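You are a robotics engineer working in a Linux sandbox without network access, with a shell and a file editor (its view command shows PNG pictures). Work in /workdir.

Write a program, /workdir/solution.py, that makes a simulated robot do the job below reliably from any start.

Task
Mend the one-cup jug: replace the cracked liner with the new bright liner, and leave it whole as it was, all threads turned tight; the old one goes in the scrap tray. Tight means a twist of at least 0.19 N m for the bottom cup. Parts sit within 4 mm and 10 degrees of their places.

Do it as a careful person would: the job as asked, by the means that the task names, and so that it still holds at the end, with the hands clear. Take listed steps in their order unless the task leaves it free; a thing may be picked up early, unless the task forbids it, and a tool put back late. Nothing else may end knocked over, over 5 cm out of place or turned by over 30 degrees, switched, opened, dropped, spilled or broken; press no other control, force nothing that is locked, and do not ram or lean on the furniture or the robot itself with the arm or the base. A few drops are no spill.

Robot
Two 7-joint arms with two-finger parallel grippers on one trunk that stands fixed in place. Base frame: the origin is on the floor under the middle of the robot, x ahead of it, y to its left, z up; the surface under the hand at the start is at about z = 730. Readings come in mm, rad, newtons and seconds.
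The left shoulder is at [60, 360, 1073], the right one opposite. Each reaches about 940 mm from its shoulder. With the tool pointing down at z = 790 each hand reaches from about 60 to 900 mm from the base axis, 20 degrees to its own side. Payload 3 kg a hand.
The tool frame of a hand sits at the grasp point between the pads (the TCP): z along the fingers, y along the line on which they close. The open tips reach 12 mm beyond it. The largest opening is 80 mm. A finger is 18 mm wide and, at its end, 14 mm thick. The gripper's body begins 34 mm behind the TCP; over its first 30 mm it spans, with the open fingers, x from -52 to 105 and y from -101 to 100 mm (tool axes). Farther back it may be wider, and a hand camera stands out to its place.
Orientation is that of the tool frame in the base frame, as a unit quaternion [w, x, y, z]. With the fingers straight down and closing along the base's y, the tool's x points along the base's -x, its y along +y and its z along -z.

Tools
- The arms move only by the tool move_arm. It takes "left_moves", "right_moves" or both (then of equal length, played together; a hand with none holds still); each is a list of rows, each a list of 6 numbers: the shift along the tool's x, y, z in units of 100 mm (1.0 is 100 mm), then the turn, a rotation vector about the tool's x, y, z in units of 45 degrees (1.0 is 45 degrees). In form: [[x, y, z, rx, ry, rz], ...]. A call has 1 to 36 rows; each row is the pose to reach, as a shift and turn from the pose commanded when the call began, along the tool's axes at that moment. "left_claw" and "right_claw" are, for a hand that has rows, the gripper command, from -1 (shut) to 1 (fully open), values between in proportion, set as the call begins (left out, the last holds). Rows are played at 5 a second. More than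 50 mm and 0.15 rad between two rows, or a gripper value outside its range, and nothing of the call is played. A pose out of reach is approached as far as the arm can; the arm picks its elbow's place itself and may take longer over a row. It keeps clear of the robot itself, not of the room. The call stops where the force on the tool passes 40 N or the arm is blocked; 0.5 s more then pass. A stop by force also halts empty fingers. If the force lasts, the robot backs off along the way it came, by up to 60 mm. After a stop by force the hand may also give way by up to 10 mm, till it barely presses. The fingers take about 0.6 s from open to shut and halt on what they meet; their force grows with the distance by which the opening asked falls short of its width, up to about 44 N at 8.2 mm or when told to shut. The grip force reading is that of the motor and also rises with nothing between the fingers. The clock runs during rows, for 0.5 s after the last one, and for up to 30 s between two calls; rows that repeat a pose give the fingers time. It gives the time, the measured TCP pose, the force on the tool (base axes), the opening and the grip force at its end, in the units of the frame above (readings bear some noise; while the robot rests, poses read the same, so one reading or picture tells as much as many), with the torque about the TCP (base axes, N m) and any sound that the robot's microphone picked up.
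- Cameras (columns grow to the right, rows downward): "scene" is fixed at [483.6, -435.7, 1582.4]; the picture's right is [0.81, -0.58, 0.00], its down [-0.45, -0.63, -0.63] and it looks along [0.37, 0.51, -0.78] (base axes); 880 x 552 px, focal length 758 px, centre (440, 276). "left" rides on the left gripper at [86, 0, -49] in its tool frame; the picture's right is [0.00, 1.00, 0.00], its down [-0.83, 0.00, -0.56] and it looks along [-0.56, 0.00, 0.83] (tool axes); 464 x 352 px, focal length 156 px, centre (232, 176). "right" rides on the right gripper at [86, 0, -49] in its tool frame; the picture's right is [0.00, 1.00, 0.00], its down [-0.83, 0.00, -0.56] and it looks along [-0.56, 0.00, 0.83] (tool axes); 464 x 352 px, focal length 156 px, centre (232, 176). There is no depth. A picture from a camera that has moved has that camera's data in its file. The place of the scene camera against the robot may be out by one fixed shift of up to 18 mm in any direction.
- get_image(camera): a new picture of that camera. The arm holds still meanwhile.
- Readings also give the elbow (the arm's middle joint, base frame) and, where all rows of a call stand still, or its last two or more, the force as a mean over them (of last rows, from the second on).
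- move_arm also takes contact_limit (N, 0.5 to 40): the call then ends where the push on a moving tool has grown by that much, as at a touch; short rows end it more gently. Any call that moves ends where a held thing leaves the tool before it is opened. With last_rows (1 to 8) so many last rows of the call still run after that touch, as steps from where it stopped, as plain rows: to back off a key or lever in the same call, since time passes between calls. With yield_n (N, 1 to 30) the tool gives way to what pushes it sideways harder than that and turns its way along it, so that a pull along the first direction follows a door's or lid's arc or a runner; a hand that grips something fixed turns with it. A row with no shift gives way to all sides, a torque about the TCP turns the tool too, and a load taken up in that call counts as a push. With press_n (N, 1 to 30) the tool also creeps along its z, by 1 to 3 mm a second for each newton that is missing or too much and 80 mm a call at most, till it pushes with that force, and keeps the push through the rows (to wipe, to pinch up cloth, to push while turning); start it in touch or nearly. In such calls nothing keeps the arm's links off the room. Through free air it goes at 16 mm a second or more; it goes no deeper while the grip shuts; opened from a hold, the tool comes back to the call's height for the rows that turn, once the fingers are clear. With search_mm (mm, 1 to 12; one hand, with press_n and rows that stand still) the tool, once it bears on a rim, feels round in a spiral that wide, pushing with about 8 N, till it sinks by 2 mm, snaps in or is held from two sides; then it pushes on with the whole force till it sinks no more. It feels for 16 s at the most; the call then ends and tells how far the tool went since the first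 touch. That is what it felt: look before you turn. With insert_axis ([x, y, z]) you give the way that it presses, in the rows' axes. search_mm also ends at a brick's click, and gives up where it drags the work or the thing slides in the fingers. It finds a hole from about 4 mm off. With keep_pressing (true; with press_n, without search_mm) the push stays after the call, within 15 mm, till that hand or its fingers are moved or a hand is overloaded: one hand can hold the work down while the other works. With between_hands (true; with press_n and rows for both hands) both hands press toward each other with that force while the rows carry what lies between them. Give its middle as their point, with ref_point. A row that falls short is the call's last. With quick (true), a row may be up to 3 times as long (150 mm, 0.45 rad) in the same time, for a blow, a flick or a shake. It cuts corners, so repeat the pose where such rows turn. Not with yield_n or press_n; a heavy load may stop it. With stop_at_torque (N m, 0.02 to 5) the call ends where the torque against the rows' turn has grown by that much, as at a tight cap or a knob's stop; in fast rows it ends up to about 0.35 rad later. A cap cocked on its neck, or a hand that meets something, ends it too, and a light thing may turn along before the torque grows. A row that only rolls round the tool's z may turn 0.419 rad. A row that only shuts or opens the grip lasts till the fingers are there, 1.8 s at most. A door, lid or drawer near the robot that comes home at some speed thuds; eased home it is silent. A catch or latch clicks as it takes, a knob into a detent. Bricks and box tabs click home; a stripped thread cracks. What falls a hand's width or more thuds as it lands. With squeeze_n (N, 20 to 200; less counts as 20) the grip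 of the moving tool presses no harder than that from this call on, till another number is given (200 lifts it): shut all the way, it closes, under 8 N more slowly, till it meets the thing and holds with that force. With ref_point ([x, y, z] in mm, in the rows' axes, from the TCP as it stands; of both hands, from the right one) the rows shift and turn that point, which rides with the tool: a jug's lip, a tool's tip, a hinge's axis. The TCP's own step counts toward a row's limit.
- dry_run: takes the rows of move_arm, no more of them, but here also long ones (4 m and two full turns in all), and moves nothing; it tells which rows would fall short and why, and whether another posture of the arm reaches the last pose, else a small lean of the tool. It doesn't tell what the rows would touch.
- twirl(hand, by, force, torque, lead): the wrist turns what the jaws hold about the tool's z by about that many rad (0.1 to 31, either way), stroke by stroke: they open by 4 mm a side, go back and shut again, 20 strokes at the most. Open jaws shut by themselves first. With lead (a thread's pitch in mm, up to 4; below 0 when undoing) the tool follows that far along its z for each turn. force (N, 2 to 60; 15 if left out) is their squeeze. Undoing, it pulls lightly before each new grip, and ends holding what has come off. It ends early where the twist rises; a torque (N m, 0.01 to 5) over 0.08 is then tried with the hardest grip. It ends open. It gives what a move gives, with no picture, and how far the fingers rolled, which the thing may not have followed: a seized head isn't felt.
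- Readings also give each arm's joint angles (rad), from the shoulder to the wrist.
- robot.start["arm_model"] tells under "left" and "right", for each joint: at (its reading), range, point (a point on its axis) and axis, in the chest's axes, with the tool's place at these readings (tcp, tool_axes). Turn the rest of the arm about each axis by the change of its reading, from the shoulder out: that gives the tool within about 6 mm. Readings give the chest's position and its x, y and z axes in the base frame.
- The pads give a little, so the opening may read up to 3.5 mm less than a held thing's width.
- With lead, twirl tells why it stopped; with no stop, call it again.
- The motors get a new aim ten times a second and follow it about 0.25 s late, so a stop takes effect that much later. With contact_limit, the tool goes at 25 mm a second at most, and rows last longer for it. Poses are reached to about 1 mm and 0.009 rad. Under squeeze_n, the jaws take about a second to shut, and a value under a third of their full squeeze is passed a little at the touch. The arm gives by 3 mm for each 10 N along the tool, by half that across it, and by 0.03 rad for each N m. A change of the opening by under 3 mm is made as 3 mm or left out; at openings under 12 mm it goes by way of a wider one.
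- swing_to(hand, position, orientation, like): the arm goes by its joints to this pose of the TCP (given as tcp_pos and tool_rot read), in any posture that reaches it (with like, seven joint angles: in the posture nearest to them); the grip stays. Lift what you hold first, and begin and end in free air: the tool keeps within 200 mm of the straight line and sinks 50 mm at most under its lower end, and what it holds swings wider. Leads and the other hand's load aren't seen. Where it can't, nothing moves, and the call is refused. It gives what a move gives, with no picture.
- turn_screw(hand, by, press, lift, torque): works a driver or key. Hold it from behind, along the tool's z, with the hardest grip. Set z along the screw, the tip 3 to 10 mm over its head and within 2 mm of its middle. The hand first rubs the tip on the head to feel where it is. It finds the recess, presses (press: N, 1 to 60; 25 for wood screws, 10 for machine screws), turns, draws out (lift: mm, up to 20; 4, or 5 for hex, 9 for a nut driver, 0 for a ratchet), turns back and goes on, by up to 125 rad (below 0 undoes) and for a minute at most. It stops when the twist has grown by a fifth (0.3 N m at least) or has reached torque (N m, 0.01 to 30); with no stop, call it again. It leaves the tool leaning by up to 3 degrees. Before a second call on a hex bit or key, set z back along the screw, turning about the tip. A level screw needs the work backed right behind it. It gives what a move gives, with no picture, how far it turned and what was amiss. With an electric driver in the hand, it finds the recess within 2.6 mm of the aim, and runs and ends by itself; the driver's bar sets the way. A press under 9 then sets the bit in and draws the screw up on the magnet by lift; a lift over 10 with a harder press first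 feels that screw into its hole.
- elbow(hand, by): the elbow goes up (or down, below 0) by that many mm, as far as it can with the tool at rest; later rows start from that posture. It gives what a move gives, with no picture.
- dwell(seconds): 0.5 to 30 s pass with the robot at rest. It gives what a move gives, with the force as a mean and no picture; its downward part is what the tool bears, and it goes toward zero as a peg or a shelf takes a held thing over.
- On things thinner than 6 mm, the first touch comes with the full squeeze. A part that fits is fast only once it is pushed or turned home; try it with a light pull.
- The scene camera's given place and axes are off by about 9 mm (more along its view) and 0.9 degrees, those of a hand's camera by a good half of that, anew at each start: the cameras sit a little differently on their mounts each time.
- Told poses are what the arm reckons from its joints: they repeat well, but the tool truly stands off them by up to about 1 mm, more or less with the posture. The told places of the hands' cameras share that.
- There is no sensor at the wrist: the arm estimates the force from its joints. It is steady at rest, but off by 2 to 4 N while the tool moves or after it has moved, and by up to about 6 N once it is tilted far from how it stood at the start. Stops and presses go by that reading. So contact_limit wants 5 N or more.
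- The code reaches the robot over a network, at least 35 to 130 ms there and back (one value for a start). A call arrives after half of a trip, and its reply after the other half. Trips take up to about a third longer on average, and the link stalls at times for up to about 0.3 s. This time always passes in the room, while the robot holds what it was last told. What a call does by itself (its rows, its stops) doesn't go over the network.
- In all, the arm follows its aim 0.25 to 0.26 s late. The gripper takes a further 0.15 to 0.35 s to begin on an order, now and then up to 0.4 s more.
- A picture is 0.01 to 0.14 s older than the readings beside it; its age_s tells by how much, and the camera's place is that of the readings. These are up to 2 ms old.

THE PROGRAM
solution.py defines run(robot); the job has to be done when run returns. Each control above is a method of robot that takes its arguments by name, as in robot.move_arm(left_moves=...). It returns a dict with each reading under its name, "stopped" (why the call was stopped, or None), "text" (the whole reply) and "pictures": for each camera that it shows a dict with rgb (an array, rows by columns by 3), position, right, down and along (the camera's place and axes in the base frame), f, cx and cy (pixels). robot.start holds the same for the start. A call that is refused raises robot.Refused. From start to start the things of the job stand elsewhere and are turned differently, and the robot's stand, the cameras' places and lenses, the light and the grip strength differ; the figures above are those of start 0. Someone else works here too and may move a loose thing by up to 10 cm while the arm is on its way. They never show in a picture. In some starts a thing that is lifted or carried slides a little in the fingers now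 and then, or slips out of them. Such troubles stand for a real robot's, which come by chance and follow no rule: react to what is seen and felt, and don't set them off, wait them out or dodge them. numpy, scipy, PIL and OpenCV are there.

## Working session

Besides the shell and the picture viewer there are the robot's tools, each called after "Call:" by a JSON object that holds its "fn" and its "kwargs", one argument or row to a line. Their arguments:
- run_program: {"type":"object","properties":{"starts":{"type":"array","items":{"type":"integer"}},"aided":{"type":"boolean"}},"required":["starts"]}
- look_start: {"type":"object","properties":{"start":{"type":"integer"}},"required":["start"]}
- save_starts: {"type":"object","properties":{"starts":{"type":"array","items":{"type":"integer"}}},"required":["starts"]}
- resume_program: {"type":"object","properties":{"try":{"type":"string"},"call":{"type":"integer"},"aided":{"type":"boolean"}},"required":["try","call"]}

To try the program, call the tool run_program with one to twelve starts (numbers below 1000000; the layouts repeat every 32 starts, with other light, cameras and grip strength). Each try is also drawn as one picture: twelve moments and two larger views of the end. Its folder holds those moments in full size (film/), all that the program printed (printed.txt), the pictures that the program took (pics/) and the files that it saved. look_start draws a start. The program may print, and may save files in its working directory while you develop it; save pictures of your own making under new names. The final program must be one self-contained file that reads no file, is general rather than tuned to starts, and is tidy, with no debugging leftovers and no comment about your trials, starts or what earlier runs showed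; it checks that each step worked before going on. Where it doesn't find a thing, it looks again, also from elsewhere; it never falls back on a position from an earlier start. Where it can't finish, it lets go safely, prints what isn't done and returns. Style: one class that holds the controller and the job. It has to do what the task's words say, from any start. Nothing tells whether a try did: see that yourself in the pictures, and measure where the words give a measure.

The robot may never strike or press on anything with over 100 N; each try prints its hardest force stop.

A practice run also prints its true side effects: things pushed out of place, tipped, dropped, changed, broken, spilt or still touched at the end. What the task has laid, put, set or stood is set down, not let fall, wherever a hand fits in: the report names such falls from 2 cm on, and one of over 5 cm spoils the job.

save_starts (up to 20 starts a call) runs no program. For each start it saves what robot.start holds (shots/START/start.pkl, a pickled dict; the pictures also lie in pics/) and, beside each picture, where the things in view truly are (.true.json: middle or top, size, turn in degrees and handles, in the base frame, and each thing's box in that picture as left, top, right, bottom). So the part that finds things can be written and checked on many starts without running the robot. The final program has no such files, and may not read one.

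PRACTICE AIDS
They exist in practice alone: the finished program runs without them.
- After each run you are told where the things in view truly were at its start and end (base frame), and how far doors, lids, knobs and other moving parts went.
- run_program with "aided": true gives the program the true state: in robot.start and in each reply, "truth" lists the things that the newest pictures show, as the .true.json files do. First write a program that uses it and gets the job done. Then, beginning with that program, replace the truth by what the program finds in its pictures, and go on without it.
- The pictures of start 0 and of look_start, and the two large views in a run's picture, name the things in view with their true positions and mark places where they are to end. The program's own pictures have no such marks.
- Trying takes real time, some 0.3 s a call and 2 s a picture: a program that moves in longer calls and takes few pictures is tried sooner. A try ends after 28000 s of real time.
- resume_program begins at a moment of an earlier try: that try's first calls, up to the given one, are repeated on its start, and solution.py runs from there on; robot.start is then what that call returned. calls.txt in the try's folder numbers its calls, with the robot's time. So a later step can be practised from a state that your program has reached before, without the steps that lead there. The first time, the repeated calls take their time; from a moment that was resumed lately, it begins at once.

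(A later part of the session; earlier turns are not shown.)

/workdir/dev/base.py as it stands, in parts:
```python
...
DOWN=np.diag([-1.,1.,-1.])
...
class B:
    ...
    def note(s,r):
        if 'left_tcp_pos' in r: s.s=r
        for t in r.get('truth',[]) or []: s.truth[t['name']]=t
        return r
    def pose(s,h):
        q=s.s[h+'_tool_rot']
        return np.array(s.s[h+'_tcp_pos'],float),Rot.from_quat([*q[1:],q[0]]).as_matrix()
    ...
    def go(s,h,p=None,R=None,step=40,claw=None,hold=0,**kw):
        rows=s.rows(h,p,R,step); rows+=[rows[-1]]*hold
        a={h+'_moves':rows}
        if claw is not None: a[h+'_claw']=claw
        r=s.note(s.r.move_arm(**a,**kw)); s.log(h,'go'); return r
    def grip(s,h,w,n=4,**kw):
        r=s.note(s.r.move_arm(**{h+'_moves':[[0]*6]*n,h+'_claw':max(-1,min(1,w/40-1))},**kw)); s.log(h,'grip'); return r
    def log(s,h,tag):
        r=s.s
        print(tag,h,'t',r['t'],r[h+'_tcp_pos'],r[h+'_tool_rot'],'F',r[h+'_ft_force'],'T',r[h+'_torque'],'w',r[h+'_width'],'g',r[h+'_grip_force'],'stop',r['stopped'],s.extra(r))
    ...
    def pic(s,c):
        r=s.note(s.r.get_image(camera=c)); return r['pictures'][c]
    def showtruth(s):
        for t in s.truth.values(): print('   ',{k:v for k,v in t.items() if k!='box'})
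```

Call:
{"fn": "run_program", "kwargs": {
  "starts": [0],
  "aided": true
}}

```text
start 0: the program ran to its end; ended at 77 s after 13 calls; force stops 0; side effects: none; picture: runs/003_start0/film.png
truly, at the start (base frame, mm): one-cup jug middle [758.0, 59.0, 802.0], turned -90.0 degrees; bright liner middle [651.0, 187.0, 799.0], turned -21.0 degrees; bottom cup middle [758.0, 80.0, 885.0], turned -90.0 degrees; scrap top [793.0, -166.0, 734.0], turned -73.0 degrees
truly, at the end (base frame, mm): one-cup jug middle [767.0, 61.0, 802.0], turned -62.0 degrees; bright liner middle [651.0, 187.0, 799.0], turned -21.0 degrees; bottom cup middle [757.0, 79.0, 891.0], turned -9.0 degrees; scrap top [793.0, -166.0, 734.0], turned -73.0 degrees; leaflet middle [1013.0, 44.0, 973.0], turned -89.0 degrees; scrap tray middle [793.0, -166.0, 747.0], turned -73.0 degrees
0002], [0.0, 1.0, -0.0001], [-0.0002, 0.0001, 1.0]] dict_keys([])
dict_keys(['stopped', 'text', 'taken', 'truth', 'pictures']) taken
go left t 4.8 [758.1, 79.8, 944.5] [0.004, -0.001, 1.0, 0.001] F [-0.7, -0.7, 0.6] T [0.07, -0.11, -0.02] w 80.1 g 0.0 stop None ["left joints allow a turn about the tool's z of: [4.363, -1.745]"]
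go left t 6.8 [757.6, 79.8, 911.3] [0.0, 0.0, 1.0, -0.002] F [0.6, 0.5, 0.3] T [-0.14, 0.11, 0.1] w 80.1 g 0.0 stop None ["left joints allow a turn about the tool's z of: [4.363, -1.745]"]
grip left t 9.7 [758.4, 80.1, 915.6] [0.001, -0.002, 1.0, -0.001] F [0.1, 1.0, 5.5] T [-0.13, 0.0, -0.06] w 51.0 g 28.3 stop None ["left joints allow a turn about the tool's z of: [4.363, -1.745]"]
twirl left t 76.5 [757.2, 78.1, 923.9] [0.001, -0.643, 0.765, 0.007] F [-0.9, 0.6, 0.2] T [-0.13, -0.11, 0.01] w 65.1 g 0.0 stop None ['fingers rolled: -13.963', 'strokes: 6']
t: 76.5
left_tcp_pos: [757.2, 78.1, 923.9]
left_tool_rot: [0.001, -0.643, 0.765, 0.007]
left_ft_force: [-0.9, 0.6, 0.2]
left_mean force: [-0.97, 1.19, 0.0]
left_torque: [-0.13, -0.11, 0.01]
left_width: 65.1
left_grip_force: 0.0
left_joint angles: [0.506, 0.822, -0.18, 1.218, 0.136, 1.126, 1.719]
left_elbow: [317.8, 234.0, 1229.2]
right_tcp_pos: [449.8, -329.8, 1100.1]
right_tool_rot: [0.0, 0.0, 1.0, 0.0]
right_ft_force: [0.5, 0.9, 0.2]
right_mean force: [0.45, 0.85, 0.28]
right_torque: [-0.13, 0.09, 0.1]
right_width: 80.1
right_grip_force: 0.0
right_joint angles: [0.206, -0.51, -0.115, 2.499, -0.061, 1.15, 0.131]
right_elbow: [-19.0, -386.2, 1389.0]
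chest position: [-0.0, -0.1, 1073.2]
chest axes: [[1.0, 0.0, 0.0], [0.0, 1.0, 0.0], [0.0, 0.0, 1.0]]
fingers rolled: -13.963
strokes: 6
    {'name': 'one-cup jug', 'centre': [767.0, 61.0, 802.0], 'size': [107.0, 66.0, 120.0], 'yaw': -62.0, 'tilt': 0, 'foot_top_z': [742.0, 862.0]}
    {'name': 'bright liner', 'centre': [651.0, 187.0, 799.0], 'size': [47.0, 47.0, 138.0], 'yaw': -21.0, 'tilt': 0, 'foot_top_z': [730.0, 868.0]}
    {'name': 'bottom cup', 'centre': [757.0, 79.0, 891.0], 'size': [66.0, 66.0, 68.0], 'yaw': -9.0, 'tilt': 0, 'foot_top_z': [857.0, 925.0]}
    {'name': 'scrap', 'top': [793.0, -166.0, 734.0], 'size': [184.0, 104.0], 'yaw': -73.0}
    {'name': 'leaflet', 'centre': [1013.0, 44.0, 973.0], 'size': [420.0, 193.0, 265.0], 'yaw': -89.0, 'tilt': 0, 'foot_top_z': [840.0, 1105.0]}
    {'name': 'scrap tray', 'centre': [793.0, -166.0, 747.0], 'size': [190.0, 110.0, 35.0], 'yaw': -73.0, 'tilt': 0, 'foot_top_z': [730.0, 765.0]}
```

```bash
cd /workdir; ls runs/003_start0 runs/003_start0/*/; head -c 5000 runs/003_start0/printed.txt; cat runs/003_start0/calls.txt
```

```text
runs/003_start0:
calls.txt
film
film.png
pics
printed.txt
solution.py

runs/003_start0/film/:
00_0s.png
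01_0s.png
02_7s.png
03_7s.png
04_10s.png
05_10s.png
06_76s.png
07_76s.png
08_77s.png
09_77s.png
10_77s.png
11_77s.png

runs/003_start0/pics/:
000_left.json
000_left.png
000_right.json
000_right.png
000_scene.json
000_scene.png
003_left.json
003_left.png
005_left.json
005_left.png
008_left.json
008_left.png
010_left.json
010_left.png
011_scene.json
011_scene.png
014_left.json
014_left.png
015_scene.json
015_scene.png
/workdir/runs/003_start0 ['.link', 'solution.py', 'printed.txt', 'pics'] True
    {'name': 'one-cup jug', 'centre': [758.0, 59.0, 802.0], 'size': [107.0, 66.0, 120.0], 'yaw': -90.0, 'tilt': 0, 'foot_top_z': [742.0, 862.0]}
    {'name': 'bright liner', 'centre': [651.0, 187.0, 799.0], 'size': [47.0, 47.0, 138.0], 'yaw': -21.0, 'tilt': 0, 'foot_top_z': [730.0, 868.0]}
    {'name': 'bottom cup', 'centre': [758.0, 80.0, 885.0], 'size': [66.0, 66.0, 68.0], 'yaw': -90.0, 'tilt': 0, 'foot_top_z': [850.0, 919.0]}
    {'name': 'scrap', 'top': [793.0, -166.0, 734.0], 'size': [184.0, 104.0], 'yaw': -73.0}
go right t 1.8 [449.8, -330.5, 1099.8] [0.0, 0.0, 1.0, 0.002] F [1.0, 1.4, 0.3] T [-0.31, 0.15, 0.13] w 80.1 g 0.0 stop None ["right joints allow a turn about the tool's z of: [2.967, -4.712]"]
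go left t 3.8 [758.2, 80.2, 1011.3] [-0.002, 0.0, 1.0, 0.0] F [-1.1, 1.4, 1.1] T [-0.31, -0.14, -0.09] w 80.1 g 0.1 stop None ["left joints allow a turn about the tool's z of: [4.363, -1.745]"]
dict_keys(['stopped', 'text', 't', 'left_tcp_pos', 'left_tool_rot', 'left_ft_force', 'left_torque', 'left_width', 'left_grip_force', 'left_joint angles', 'left_elbow', 'right_tcp_pos', 'right_tool_rot', 'right_ft_force', 'right_torque', 'right_width', 'right_grip_force', 'right_joint angles', 'right_elbow', "left joints allow a turn about the tool's z of", 'chest position', 'chest axes', 'truth', 'pictures']) t: 3.8
left_tcp_pos: [758.2, 80.2, 1011.3]
left_tool_rot: [-0.002, 0.0, 1.0, 0.0]
left_ft_force: [-1.1, 1.4, 1.1]
left_torque: [-0.31, -0.14, -0.09]
left_width: 80.1
left_grip_force: 0.1
left_joint angles: [0.278, 0.744, 0.164, 1.127, -0.115, 1.281, 0.433]
left_elbow: [320.0, 272.0, 1249.9]
right_tcp_pos: [449.6, -330.0, 1100.1]
right_tool_rot: [0.0, 0.0, 1.0, 0.0]
right_ft_force: [0.5, 1.3, 0.1]
right_torque: [-0.12, -0.03, 0.16]
right_width: 80.1
right_grip_force: 0.1
right_joint angles: [0.206, -0.51, -0.117, 2.499, -0.063, 1.15, 0.131]
right_elbow: [-19.0, -386.2, 1389.0]
left joints allow a turn about the tool's z of: [4.363, -1.745]
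chest position: [-0.2, 0.0, 1073.2]
chest axes: [[1.0, 0.0, 0.0002], [0.0, 1.0, -0.0001], [-0.0002, 0.0001, 1.0]] dict_keys([])
dict_keys(['stopped', 'text', 'taken', 'truth', 'pictures']) taken
go left t 4.8 [758.1, 79.8, 944.5] [0.004, -0.001, 1.0, 0.001] F [-0.7, -0.7, 0.6] T [0.07, -0.11, -0.02] w 80.1 g 0.0 stop None ["left joints allow a turn about the tool's z of: [4.363, -1.745]"]
go left t 6.8 [757.6, 79.8, 911.3] [0.0, 0.0, 1.0, -0.002] F [0.6, 0.5, 0.3] T [-0.14, 0.11, 0.1] w 80.1 g 0.0 stop None ["left joints allow a turn about the tool's z of: [4.363, -1.745]"]
grip left t 9.7 [758.4, 80.1, 915.6] [0.001, -0.002, 1.0, -0.001] F [0.1, 1.0, 5.5] T [-0.13, 0.0, -0.06] w 51.0 g 28.3 stop None ["left joints allow a turn about the tool's z of: [4.363, -1.745]"]
twirl left t 76.5 [757.2, 78.1, 923.9] [0.001, -0.643, 0.765, 0.007] F [-0.9, 0.6, 0.2] T [-0.13, -0.11, 0.01] w 65.1 g 0.0 stop None ['fingers rolled: -13.963', 'strokes: 6']
t: 76.5
left_tcp_pos: [757.2, 78.1, 923.9]
left_tool_rot: [0.001, -0.643, 0.765, 0.007]
left_ft_force: [-0.9, 0.6, 0.2]
left_mean force: [-0.97, 1.19, 0.0]
left_torque: [-0.13, -0.11, 0.01]
left_width: 65.1
left_grip_force: 0.0
left_joint angles: [0.506, 0.822, -0.18, 1.218, 0.136, 1.126, 1.719]
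left_elbow: [317.8, 234.0, 1229.2]
right_tcp_pos: [449.8, -329.8, 1100.1]
right_tool_rot: [0.0, 0.0, 1.0, 0.0]
right_ft_force: [0.5, 0.9, 0.2]
right_mean force: [0.45, 0.85, 0.28]
right_torque: [-0.13, 0.09, 0.1]
right_width: 80.1
right_grip_force: 0.0
right_joint angles: [0.206, -0.51, -0.115, 2.499, -0.061, 1.15, 0.131]
right_elbow: [-19.0, -386.2, 1389.0]
chest position: [-0.0, -0.1, 1073.2]
chest axes: [[1.0, 0.0, 0.0], [0.0, 1.0, 0.0], [0.0, 0.0, 1.0]]
fingers rolled: -13.963
strokes: 6
    {'name': 'one-cup jug', 'centre': [767.0, 61.0, 802.0], 'size': [107.0, 66.0, 120.0], 'yaw': -62.0, 'tilt': 0, 'foot_top_z': [742.0, 862.0]}
    {'name': 'bright liner', 'centre': [651.0, 187.0, 799.0], 'size': [47.0, 47.0, 138.0], 'yaw': -21.0, 'tilt': 0, 'foot_top_z': [730.0, 868.0]}
    {'name': 'bottom cup', 'centre': [757.0, 79.0, 891.0], 'size': [66.0, 66.0, 68.0], 'yaw': -9.0, 'tilt': 0, 'foot_top_z': [857.0, 925.0]}
    {'name': 'scrap', 'top': [793.0, -166.0, 734.0], 'size': [184.0, 104.0], 'yaw': -73.0}
    {'name': 'leaflet', 'centre': [1013.0, 44.0, 973.0], 'size': [420.0, 193.0, 265.0], 'yaw': -89.0, 'tilt': 0, 'foot_top_z': [840.0, 1105.0]}
    {'name': 'scrap tray', 'centre': [793.0, -166.0, 747.0], 'size': [190.0, 110.0, 35.0], 'yaw': -73.0, 'tilt': 0, 'foot_top_z': [730.0, 765.0]}
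1 1.8 s move_arm
2 3.8 s move_arm
3 3.9 s get_image
4 4.8 s move_arm
5 4.9 s get_image
6 6.8 s move_arm
7 6.9 s get_image
8 9.7 s move_arm
9 9.8 s get_image
10 9.9 s get_image
11 76.5 s twirl
12 76.5 s get_image
13 76.6 s get_image
```

View /workdir/runs/003_start0/film.png

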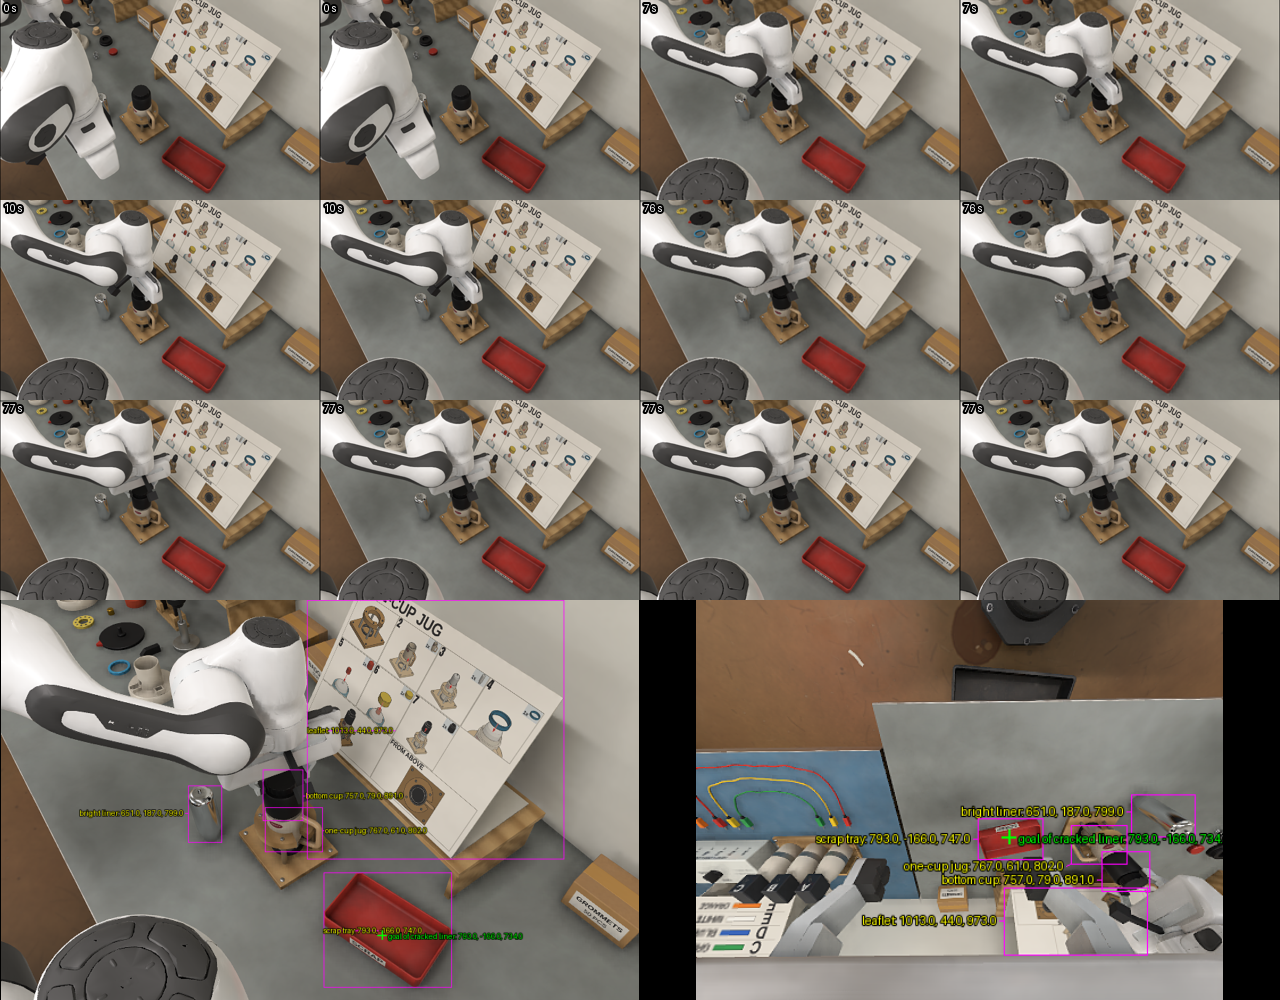

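```bash
cd /workdir; cat > dev/mont.py <<'E'
import sys
from PIL import Image,ImageDraw
# usage: mont.py out scale cols [crop=x0,y0,x1,y1] files...
out,sc,cols=sys.argv[1],float(sys.argv[2]),int(sys.argv[3]); fs=sys.argv[4:]
crop=None; ims=[]
for f in fs:
    if f.startswith('crop='):
        crop=tuple(map(int,f[5:].split(','))) if f[5:] else None; continue
    im=Image.open(f).convert('RGB')
    if crop: im=im.crop(crop)
    im=im.resize((int(im.width*sc),int(im.height*sc)),Image.LANCZOS)
    ImageDraw.Draw(im).text((2,2),'/'.join(f.split('/')[-3:]).replace('pics/',''),fill=(255,255,0)); ims.append(im)
w=max(i.width for i in ims);h=max(i.height for i in ims)
W=Image.new('RGB',(w*cols,h*((len(ims)+cols-1)//cols)))
for k,i in enumerate(ims): W.paste(i,(w*(k%cols),h*(k//cols)))
W.save(out)
E
python3 dev/mont.py /tmp/a.png 1.8 2 runs/003_start0/pics/0{03,05,08,10}_left.png; python3 dev/mont.py /tmp/b.png 4 3 crop=310,180,480,410 runs/003_start0/pics/0{00,11,15}_scene.png
```

```text
(no output)
```

View /tmp/a.png

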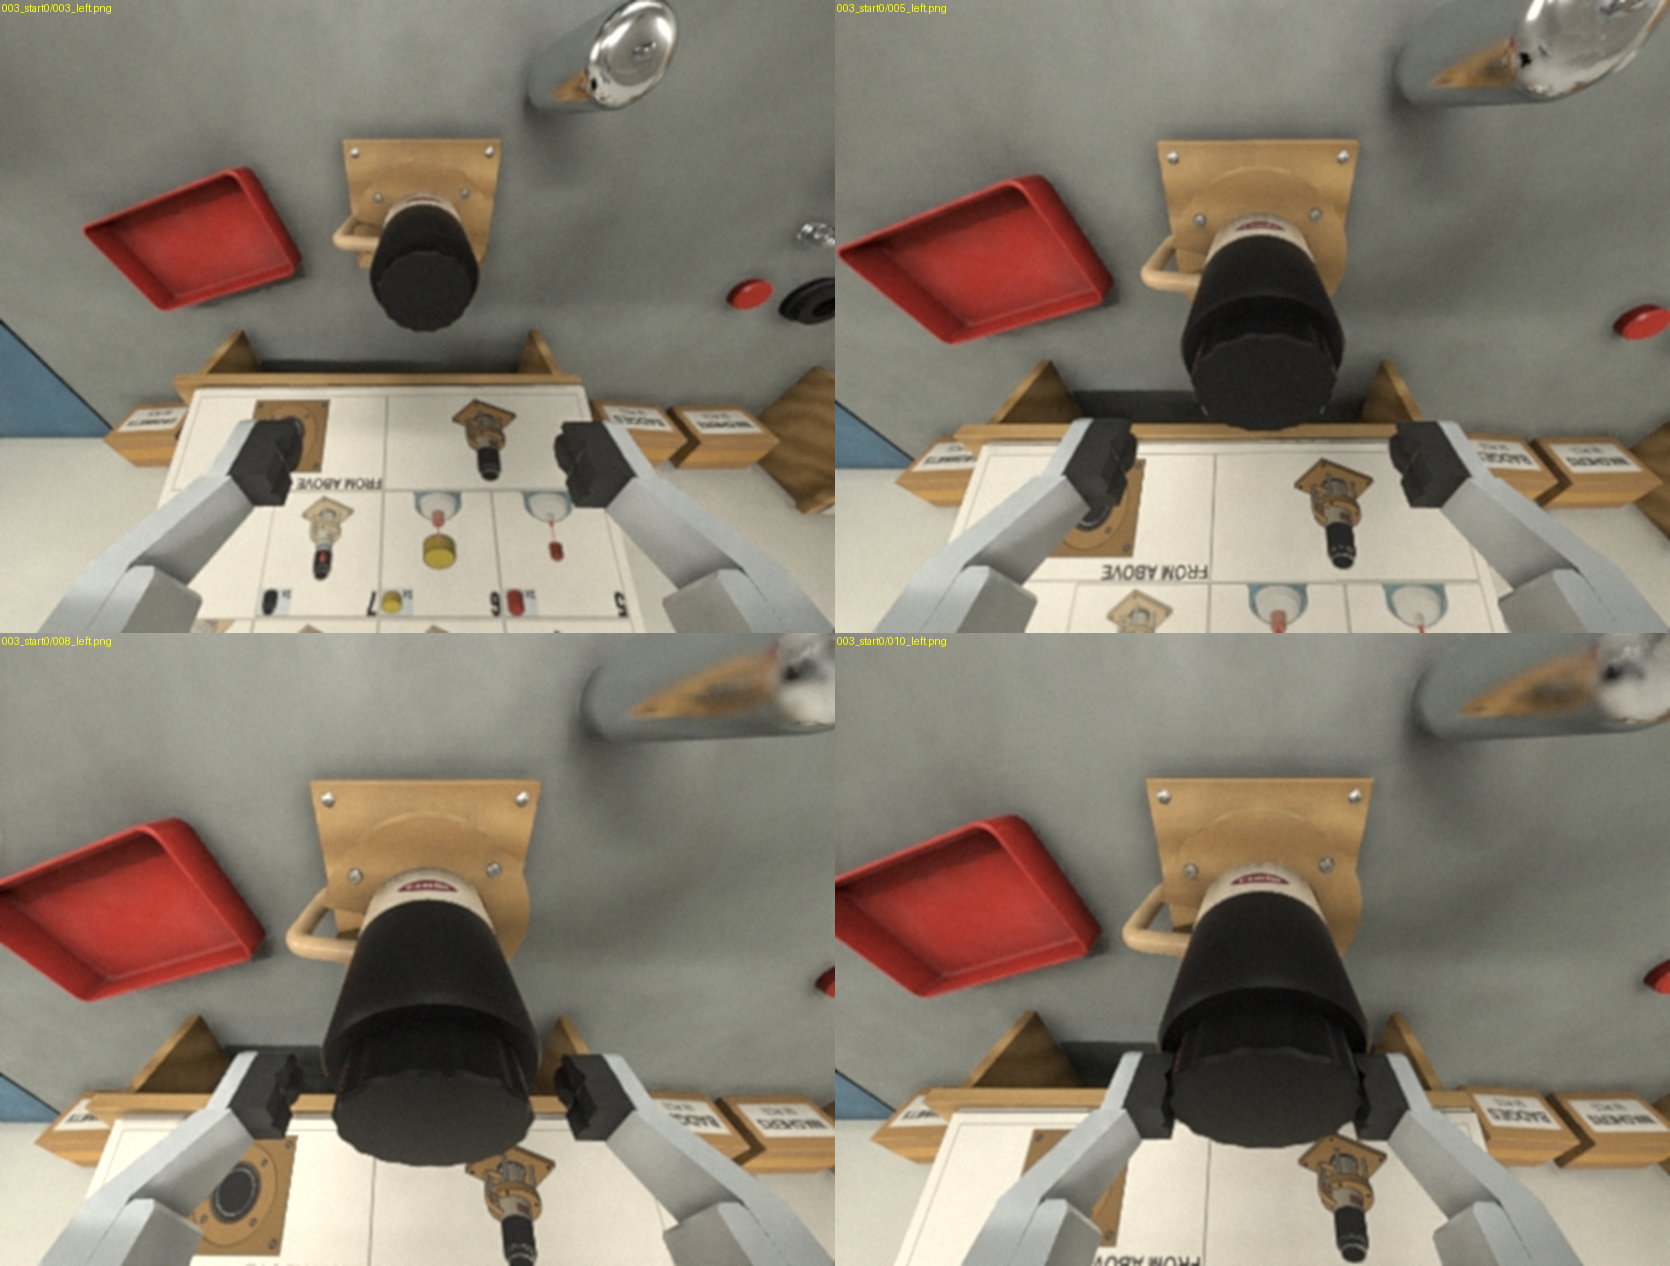

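View /tmp/b.png

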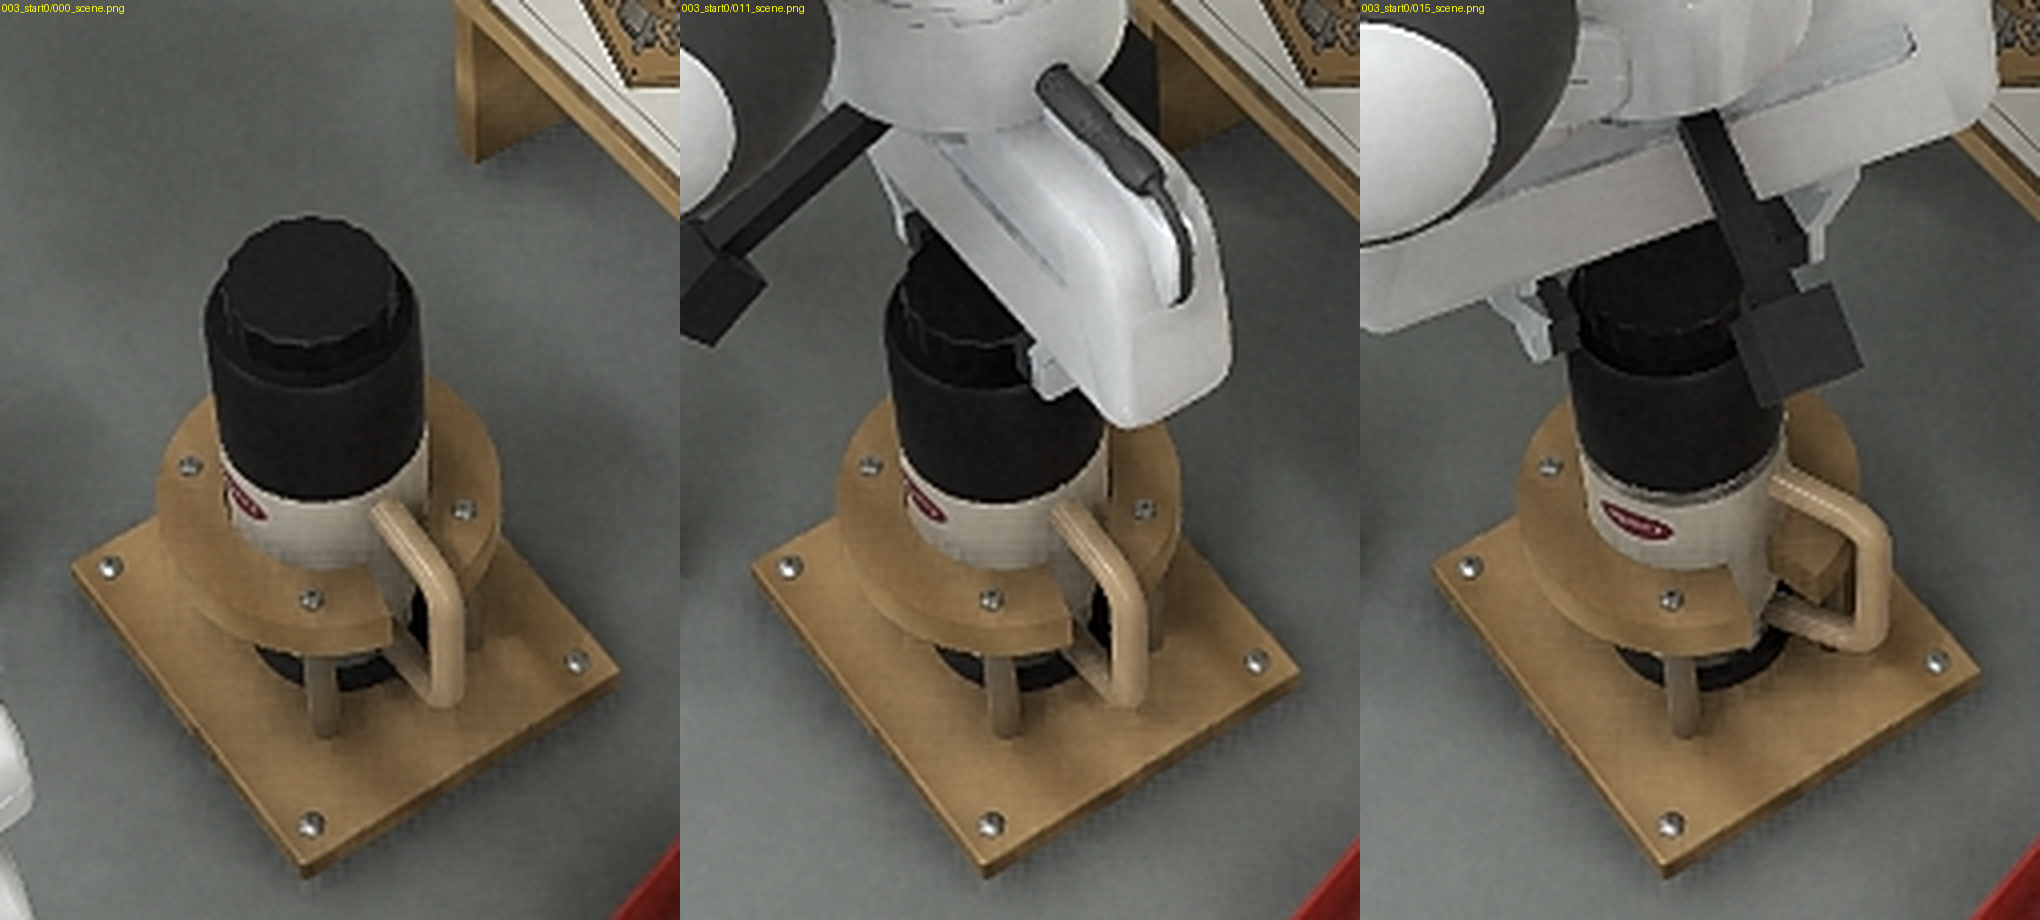

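```bash
cd /workdir; cat > dev/e2.py <<'E'
def run(robot):
    b=B(robot); b.showtruth()
    r=b.note(robot.twirl(hand='left',by=-20,force=30,lead=-3)); b.log('left','twirl')
    b.pic('left');b.pic('scene'); b.showtruth()
    if b.s['left_grip_force']>5:
        p,R=b.pose('left')
        b.go('left',p+[0,0,15],R,step=3);b.pic('scene'); b.showtruth()
        b.go('left',p+[0,0,75],R,step=5);b.pic('scene');b.pic('left'); b.showtruth()
        b.go('left',[560,330,p[2]+75],DOWN,step=20);b.pic('scene');b.pic('left'); b.showtruth()
E
cat dev/base.py dev/e2.py > solution.py
```

```text
(no output)
```

Call:
{"fn": "resume_program", "kwargs": {
  "try": "runs/003_start0",
  "call": 11,
  "aided": true
}}

```text
start 0: the program ran to its end; ended at 104 s after 11 calls; force stops 0; side effects: rw cup is still touched; picture: runs/004_start0/film.png
truly, at the start (base frame, mm): one-cup jug middle [758.0, 59.0, 802.0], turned -90.0 degrees; bright liner middle [651.0, 187.0, 799.0], turned -21.0 degrees; bottom cup middle [758.0, 80.0, 885.0], turned -90.0 degrees; scrap top [793.0, -166.0, 734.0], turned -73.0 degrees
truly, at the end (base frame, mm): one-cup jug middle [767.0, 62.0, 802.0], turned -62.0 degrees; bright liner middle [651.0, 187.0, 799.0], turned -21.0 degrees; centring ring middle [757.0, 79.0, 868.0], turned -62.0 degrees; pressure pad middle [757.0, 79.0, 892.0], turned -62.0 degrees; bottom cup middle [558.0, 330.0, 972.0], turned 91.0 degrees; cracked liner middle [756.0, 80.0, 823.0], turned -62.0 degrees; scrap top [793.0, -166.0, 734.0], turned -73.0 degrees; pump bellows middle [708.0, 525.0, 744.0], turned -90.0 degrees; pump spring middle [783.0, 520.0, 743.0], turned -90.0 degrees; press cap middle [863.0, 500.0, 737.0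], turned -90.0 degrees
t': 0, 'foot_top_z': [840.0, 1105.0]}
    {'name': 'scrap tray', 'centre': [793.0, -166.0, 747.0], 'size': [190.0, 110.0, 35.0], 'yaw': -73.0, 'tilt': 0, 'foot_top_z': [730.0, 765.0]}
    {'name': 'centring ring', 'centre': [757.0, 79.0, 868.0], 'size': [58.0, 58.0, 11.0], 'yaw': -62.0, 'tilt': 0, 'foot_top_z': [862.0, 873.0]}
    {'name': 'pressure pad', 'centre': [757.0, 79.0, 892.0], 'size': [38.0, 38.0, 16.0], 'yaw': -62.0, 'tilt': 0, 'foot_top_z': [884.0, 900.0]}
    {'name': 'cracked liner', 'centre': [756.0, 80.0, 823.0], 'size': [47.0, 47.0, 138.0], 'yaw': -62.0, 'tilt': 0, 'foot_top_z': [754.0, 892.0]}
go left t 103.5 [558.9, 330.1, 1005.4] [-0.001, -0.003, 1.0, 0.002] F [0.3, -0.5, 0.4] T [0.04, -0.21, 0.08] w 51.0 g 27.1 stop None ["left joints allow a turn about the tool's z of: [3.665, -1.92]"]
    {'name': 'one-cup jug', 'centre': [767.0, 62.0, 802.0], 'size': [107.0, 66.0, 120.0], 'yaw': -62.0, 'tilt': 0, 'foot_top_z': [742.0, 862.0]}
    {'name': 'bright liner', 'centre': [651.0, 187.0, 799.0], 'size': [47.0, 47.0, 138.0], 'yaw': -21.0, 'tilt': 0, 'foot_top_z': [730.0, 868.0]}
    {'name': 'bottom cup', 'centre': [558.0, 330.0, 972.0], 'size': [66.0, 66.0, 68.0], 'yaw': 91.0, 'tilt': 1, 'foot_top_z': [937.0, 1007.0]}
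    {'name': 'scrap', 'top': [793.0, -166.0, 734.0], 'size': [184.0, 104.0], 'yaw': -73.0}
    {'name': 'leaflet', 'centre': [1013.0, 44.0, 973.0], 'size': [420.0, 193.0, 265.0], 'yaw': -89.0, 'tilt': 0, 'foot_top_z': [840.0, 1105.0]}
    {'name': 'scrap tray', 'centre': [793.0, -166.0, 747.0], 'size': [190.0, 110.0, 35.0], 'yaw': -73.0, 'tilt': 0, 'foot_top_z': [730.0, 765.0]}
    {'name': 'centring ring', 'centre': [757.0, 79.0, 868.0], 'size': [58.0, 58.0, 11.0], 'yaw': -62.0, 'tilt': 0, 'foot_top_z': [862.0, 873.0]}
    {'name': 'pressure pad', 'centre': [757.0, 79.0, 892.0], 'size': [38.0, 38.0, 16.0], 'yaw': -62.0, 'tilt': 0, 'foot_top_z': [884.0, 900.0]}
    {'name': 'cracked liner', 'centre': [756.0, 80.0, 823.0], 'size': [47.0, 47.0, 138.0], 'yaw': -62.0, 'tilt': 0, 'foot_top_z': [754.0, 892.0]}
    {'name': 'pump bellows', 'centre': [708.0, 525.0, 744.0], 'size': [49.0, 49.0, 28.0], 'yaw': -90.0, 'tilt': 0, 'foot_top_z': [730.0, 758.0]}
    {'name': 'pump spring', 'centre': [783.0, 520.0, 743.0], 'size': [22.0, 22.0, 27.0], 'yaw': -90.0, 'tilt': 0, 'foot_top_z': [730.0, 757.0]}
    {'name': 'press cap', 'centre': [863.0, 500.0, 737.0], 'size': [42.0, 42.0, 14.0], 'yaw': -90.0, 'tilt': 0, 'foot_top_z': [730.0, 744.0]}
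```

```bash
cd /workdir; grep -v "^    " runs/004_start0/printed.txt; grep "bottom cup" runs/004_start0/printed.txt; ls runs/004_start0/pics; cat runs/004_start0/calls.txt; python3 dev/mont.py /tmp/b.png 4 3 crop=310,150,480,410 $(ls runs/004_start0/pics/*_scene.png | tail -3)
```

```text
twirl left t 94.2 [757.3, 78.2, 930.8] [0.001, -0.642, 0.766, 0.008] F [0.0, 1.0, -0.4] T [-0.19, -0.05, -0.22] w 51.0 g 27.0 stop it has come off its thread and is still held ['fingers rolled: -3.142', 'strokes: 2', 'stopped: it has come off its thread and is still held']
go left t 96.2 [757.6, 78.0, 945.9] [0.001, -0.642, 0.766, 0.008] F [1.3, 0.2, -1.0] T [-0.12, -0.03, -0.14] w 51.0 g 27.7 stop None ["left joints allow a turn about the tool's z of: [5.76, -0.349]"]
go left t 99.3 [757.3, 78.0, 1006.1] [0.001, -0.642, 0.766, 0.008] F [-0.4, -2.7, 0.3] T [0.22, -0.23, -0.18] w 51.0 g 27.3 stop None ["left joints allow a turn about the tool's z of: [5.585, -0.349]"]
go left t 103.5 [558.9, 330.1, 1005.4] [-0.001, -0.003, 1.0, 0.002] F [0.3, -0.5, 0.4] T [0.04, -0.21, 0.08] w 51.0 g 27.1 stop None ["left joints allow a turn about the tool's z of: [3.665, -1.92]"]
    {'name': 'bottom cup', 'centre': [757.0, 79.0, 891.0], 'size': [66.0, 66.0, 68.0], 'yaw': -9.0, 'tilt': 0, 'foot_top_z': [857.0, 925.0]}
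    {'name': 'bottom cup', 'centre': [757.0, 78.0, 897.0], 'size': [66.0, 66.0, 68.0], 'yaw': 171.0, 'tilt': 2, 'foot_top_z': [862.0, 933.0]}
    {'name': 'bottom cup', 'centre': [757.0, 77.0, 913.0], 'size': [66.0, 66.0, 68.0], 'yaw': 171.0, 'tilt': 2, 'foot_top_z': [877.0, 948.0]}
    {'name': 'bottom cup', 'centre': [757.0, 77.0, 972.0], 'size': [66.0, 66.0, 68.0], 'yaw': 171.0, 'tilt': 2, 'foot_top_z': [937.0, 1008.0]}
    {'name': 'bottom cup', 'centre': [558.0, 330.0, 972.0], 'size': [66.0, 66.0, 68.0], 'yaw': 91.0, 'tilt': 1, 'foot_top_z': [937.0, 1007.0]}
017_left.json
017_left.png
018_scene.json
018_scene.png
020_scene.json
020_scene.png
022_scene.json
022_scene.png
023_left.json
023_left.png
025_scene.json
025_scene.png
026_left.json
026_left.png
1 1.8 s move_arm
2 3.8 s move_arm
3 3.9 s get_image
4 4.8 s move_arm
5 4.9 s get_image
6 6.8 s move_arm
7 6.9 s get_image
8 9.7 s move_arm
9 9.8 s get_image
10 9.9 s get_image
11 76.5 s twirl
12 94.2 s twirl
13 94.3 s get_image
14 94.4 s get_image
15 96.2 s move_arm
16 96.3 s get_image
17 99.3 s move_arm
18 99.4 s get_image
19 99.5 s get_image
20 103.5 s move_arm
21 103.5 s get_image
22 103.6 s get_image
```

View /tmp/b.png

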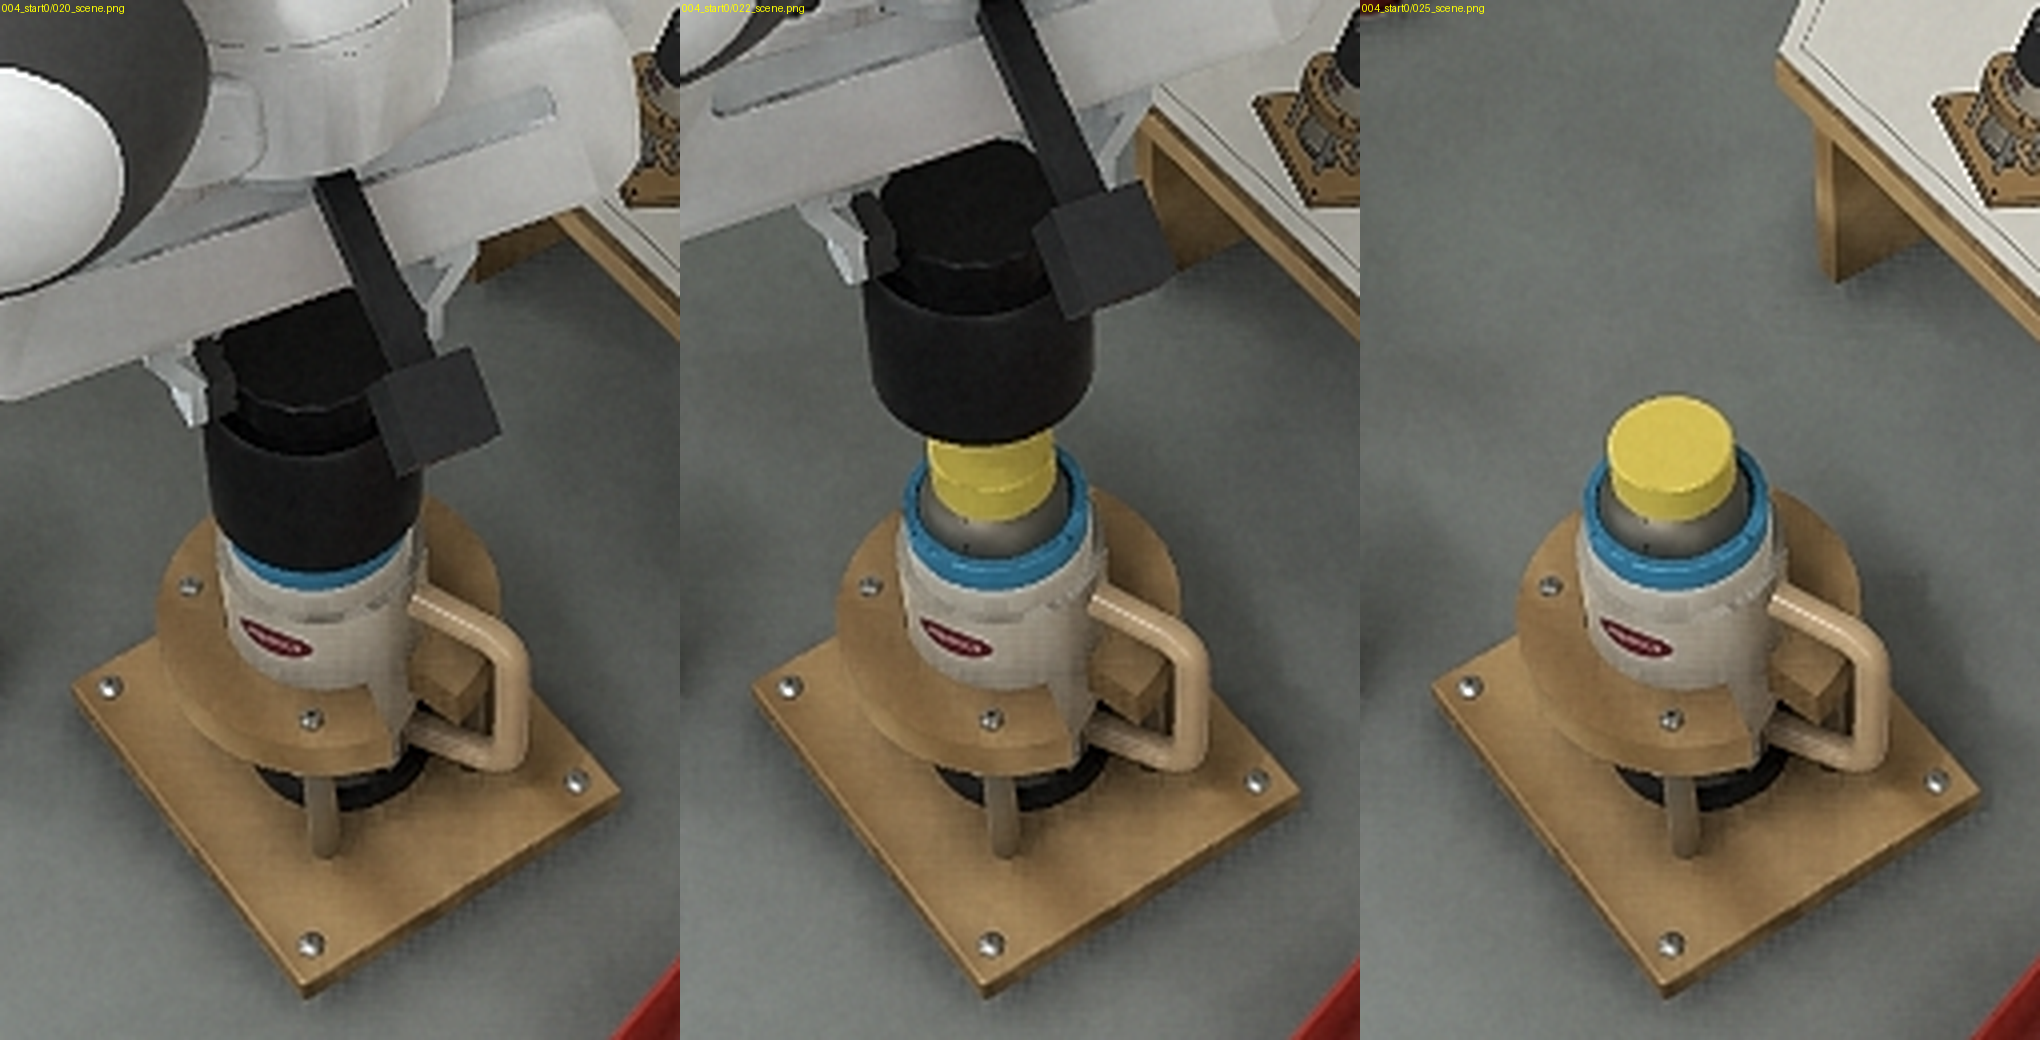

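```bash
cd /workdir; cat >> dev/base.py <<'E'
    def T(s,*names):
        for n,t in s.truth.items():
            if any(k in n for k in names): print('   ',n,t.get('centre'),t.get('size'),'yaw',t.get('yaw'),'tilt',t.get('tilt'),t.get('foot_top_z'))
    def fine(s,h,p,R,**kw):
        s.go(h,p,R,hold=1,**kw)
E
cat > dev/e3.py <<'E'
def run(robot):
    b=B(robot); h='left'
    b.go(h,[560,330,812],DOWN,step=30)
    b.go(h,[560,330,790],DOWN,step=2,contact_limit=6)
    b.grip(h,70); b.pic(h); b.T('cup')
    b.go(h,[560,330,980],DOWN,claw=1)
    b.go(h,[757,79,980],DOWN); b.pic(h)
    b.fine(h,[757,79,930],DOWN,claw=0.4); b.pic(h); b.T('pad','ring','cracked')
    b.fine(h,[757,79,899],DOWN,step=5,contact_limit=6); b.pic(h)
    b.grip(h,0,n=1,squeeze_n=20); b.pic(h)
    b.go(h,[757,79,905],DOWN,step=1,hold=2); b.pic(h); b.T('pad','ring','cracked','tip')
    b.go(h,[757,79,940],DOWN,step=5,hold=2); b.pic(h); b.pic('scene'); b.T('pad','ring','cracked','tip')
    b.go(h,[560,60,940],DOWN); b.pic('scene');b.showtruth()
    b.go(h,[560,60,760],DOWN)
    b.go(h,[560,60,738],DOWN,step=2,contact_limit=6); b.pic(h)
    b.grip(h,56); b.pic(h); b.T('pad')
    b.go(h,[560,60,940],DOWN)
    b.fine(h,[757,79,930],DOWN); b.pic(h); b.pic('scene');b.showtruth()
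E
cat dev/base.py dev/e3.py > solution.py
```

```text
(no output)
```

Call:
{"fn": "resume_program", "kwargs": {
  "try": "runs/004_start0",
  "call": 20,
  "aided": true
}}

```text
start 0: the program ran to its end; ended at 136 s after 29 calls; force stops 0; side effects: none; picture: runs/005_start0/film.png
truly, at the start (base frame, mm): one-cup jug middle [758.0, 59.0, 802.0], turned -90.0 degrees; bright liner middle [651.0, 187.0, 799.0], turned -21.0 degrees; bottom cup middle [758.0, 80.0, 885.0], turned -90.0 degrees; scrap top [793.0, -166.0, 734.0], turned -73.0 degrees
truly, at the end (base frame, mm): one-cup jug middle [767.0, 62.0, 802.0], turned -62.0 degrees; bright liner middle [651.0, 187.0, 799.0], turned -21.0 degrees; centring ring middle [757.0, 79.0, 868.0], turned -62.0 degrees; tip cap middle [757.0, 79.0, 890.0], turned -54.0 degrees; pressure pad middle [560.0, 60.0, 738.0], turned -56.0 degrees; bottom cup middle [560.0, 329.0, 764.0], turned 95.0 degrees; cracked liner middle [756.0, 80.0, 823.0], turned -62.0 degrees; scrap top [793.0, -166.0, 734.0], turned -73.0 degrees; leaflet middle [1013.0, 44.0, 973.0], turned -89.0 degrees; scrap tray middle [793.0, -166.0, 747.0], turned -73.0 degrees
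ow a turn about the tool's z of: [4.887, -2.094]"]
    pressure pad [560.0, 60.0, 738.0] [38.0, 38.0, 16.0] yaw -56.0 tilt 0 [730.0, 746.0]
go left t 134.4 [559.3, 59.9, 940.5] [-0.001, 0.001, 1.0, -0.002] F [0.2, -0.1, -1.0] T [0.02, -0.09, -0.13] w 55.8 g 0.1 stop None ["left joints allow a turn about the tool's z of: [4.363, -1.571]"]
go left t 136.2 [757.1, 78.1, 929.9] [0.001, 0.001, 1.0, 0.002] F [-1.0, 0.3, -1.6] T [-0.14, -0.13, 0.02] w 55.8 g 0.0 stop None ["left joints allow a turn about the tool's z of: [4.363, -1.92]"]
    {'name': 'one-cup jug', 'centre': [767.0, 62.0, 802.0], 'size': [107.0, 66.0, 120.0], 'yaw': -62.0, 'tilt': 0, 'foot_top_z': [742.0, 862.0]}
    {'name': 'bright liner', 'centre': [651.0, 187.0, 799.0], 'size': [47.0, 47.0, 138.0], 'yaw': -21.0, 'tilt': 0, 'foot_top_z': [730.0, 868.0]}
    {'name': 'bottom cup', 'centre': [560.0, 329.0, 764.0], 'size': [66.0, 66.0, 68.0], 'yaw': 95.0, 'tilt': 0, 'foot_top_z': [730.0, 798.0]}
    {'name': 'scrap', 'top': [793.0, -166.0, 734.0], 'size': [184.0, 104.0], 'yaw': -73.0}
    {'name': 'pump spring', 'centre': [783.0, 520.0, 743.0], 'size': [22.0, 22.0, 27.0], 'yaw': -90.0, 'tilt': 0, 'foot_top_z': [730.0, 757.0]}
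    {'name': 'press cap', 'centre': [863.0, 500.0, 737.0], 'size': [42.0, 42.0, 14.0], 'yaw': -90.0, 'tilt': 0, 'foot_top_z': [730.0, 744.0]}
    {'name': 'pump collar', 'centre': [873.0, 590.0, 741.0], 'size': [65.0, 65.0, 22.0], 'yaw': -90.0, 'tilt': 0, 'foot_top_z': [730.0, 751.0]}
    {'name': 'pump bellows', 'centre': [708.0, 525.0, 744.0], 'size': [49.0, 49.0, 28.0], 'yaw': -90.0, 'tilt': 0, 'foot_top_z': [730.0, 758.0]}
    {'name': 'leaflet', 'centre': [1013.0, 44.0, 973.0], 'size': [420.0, 193.0, 265.0], 'yaw': -89.0, 'tilt': 0, 'foot_top_z': [840.0, 1105.0]}
    {'name': 'scrap tray', 'centre': [793.0, -166.0, 747.0], 'size': [190.0, 110.0, 35.0], 'yaw': -73.0, 'tilt': 0, 'foot_top_z': [730.0, 765.0]}
    {'name': 'centring ring', 'centre': [757.0, 79.0, 868.0], 'size': [58.0, 58.0, 11.0], 'yaw': -62.0, 'tilt': 0, 'foot_top_z': [862.0, 873.0]}
    {'name': 'pressure pad', 'centre': [560.0, 60.0, 738.0], 'size': [38.0, 38.0, 16.0], 'yaw': -56.0, 'tilt': 0, 'foot_top_z': [730.0, 746.0]}
    {'name': 'cracked liner', 'centre': [756.0, 80.0, 823.0], 'size': [47.0, 47.0, 138.0], 'yaw': -62.0, 'tilt': 0, 'foot_top_z': [754.0, 892.0]}
    {'name': 'tip cap', 'centre': [757.0, 79.0, 890.0], 'size': [14.0, 14.0, 12.0], 'yaw': -54.0, 'tilt': 0, 'foot_top_z': [884.0, 896.0]}
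```

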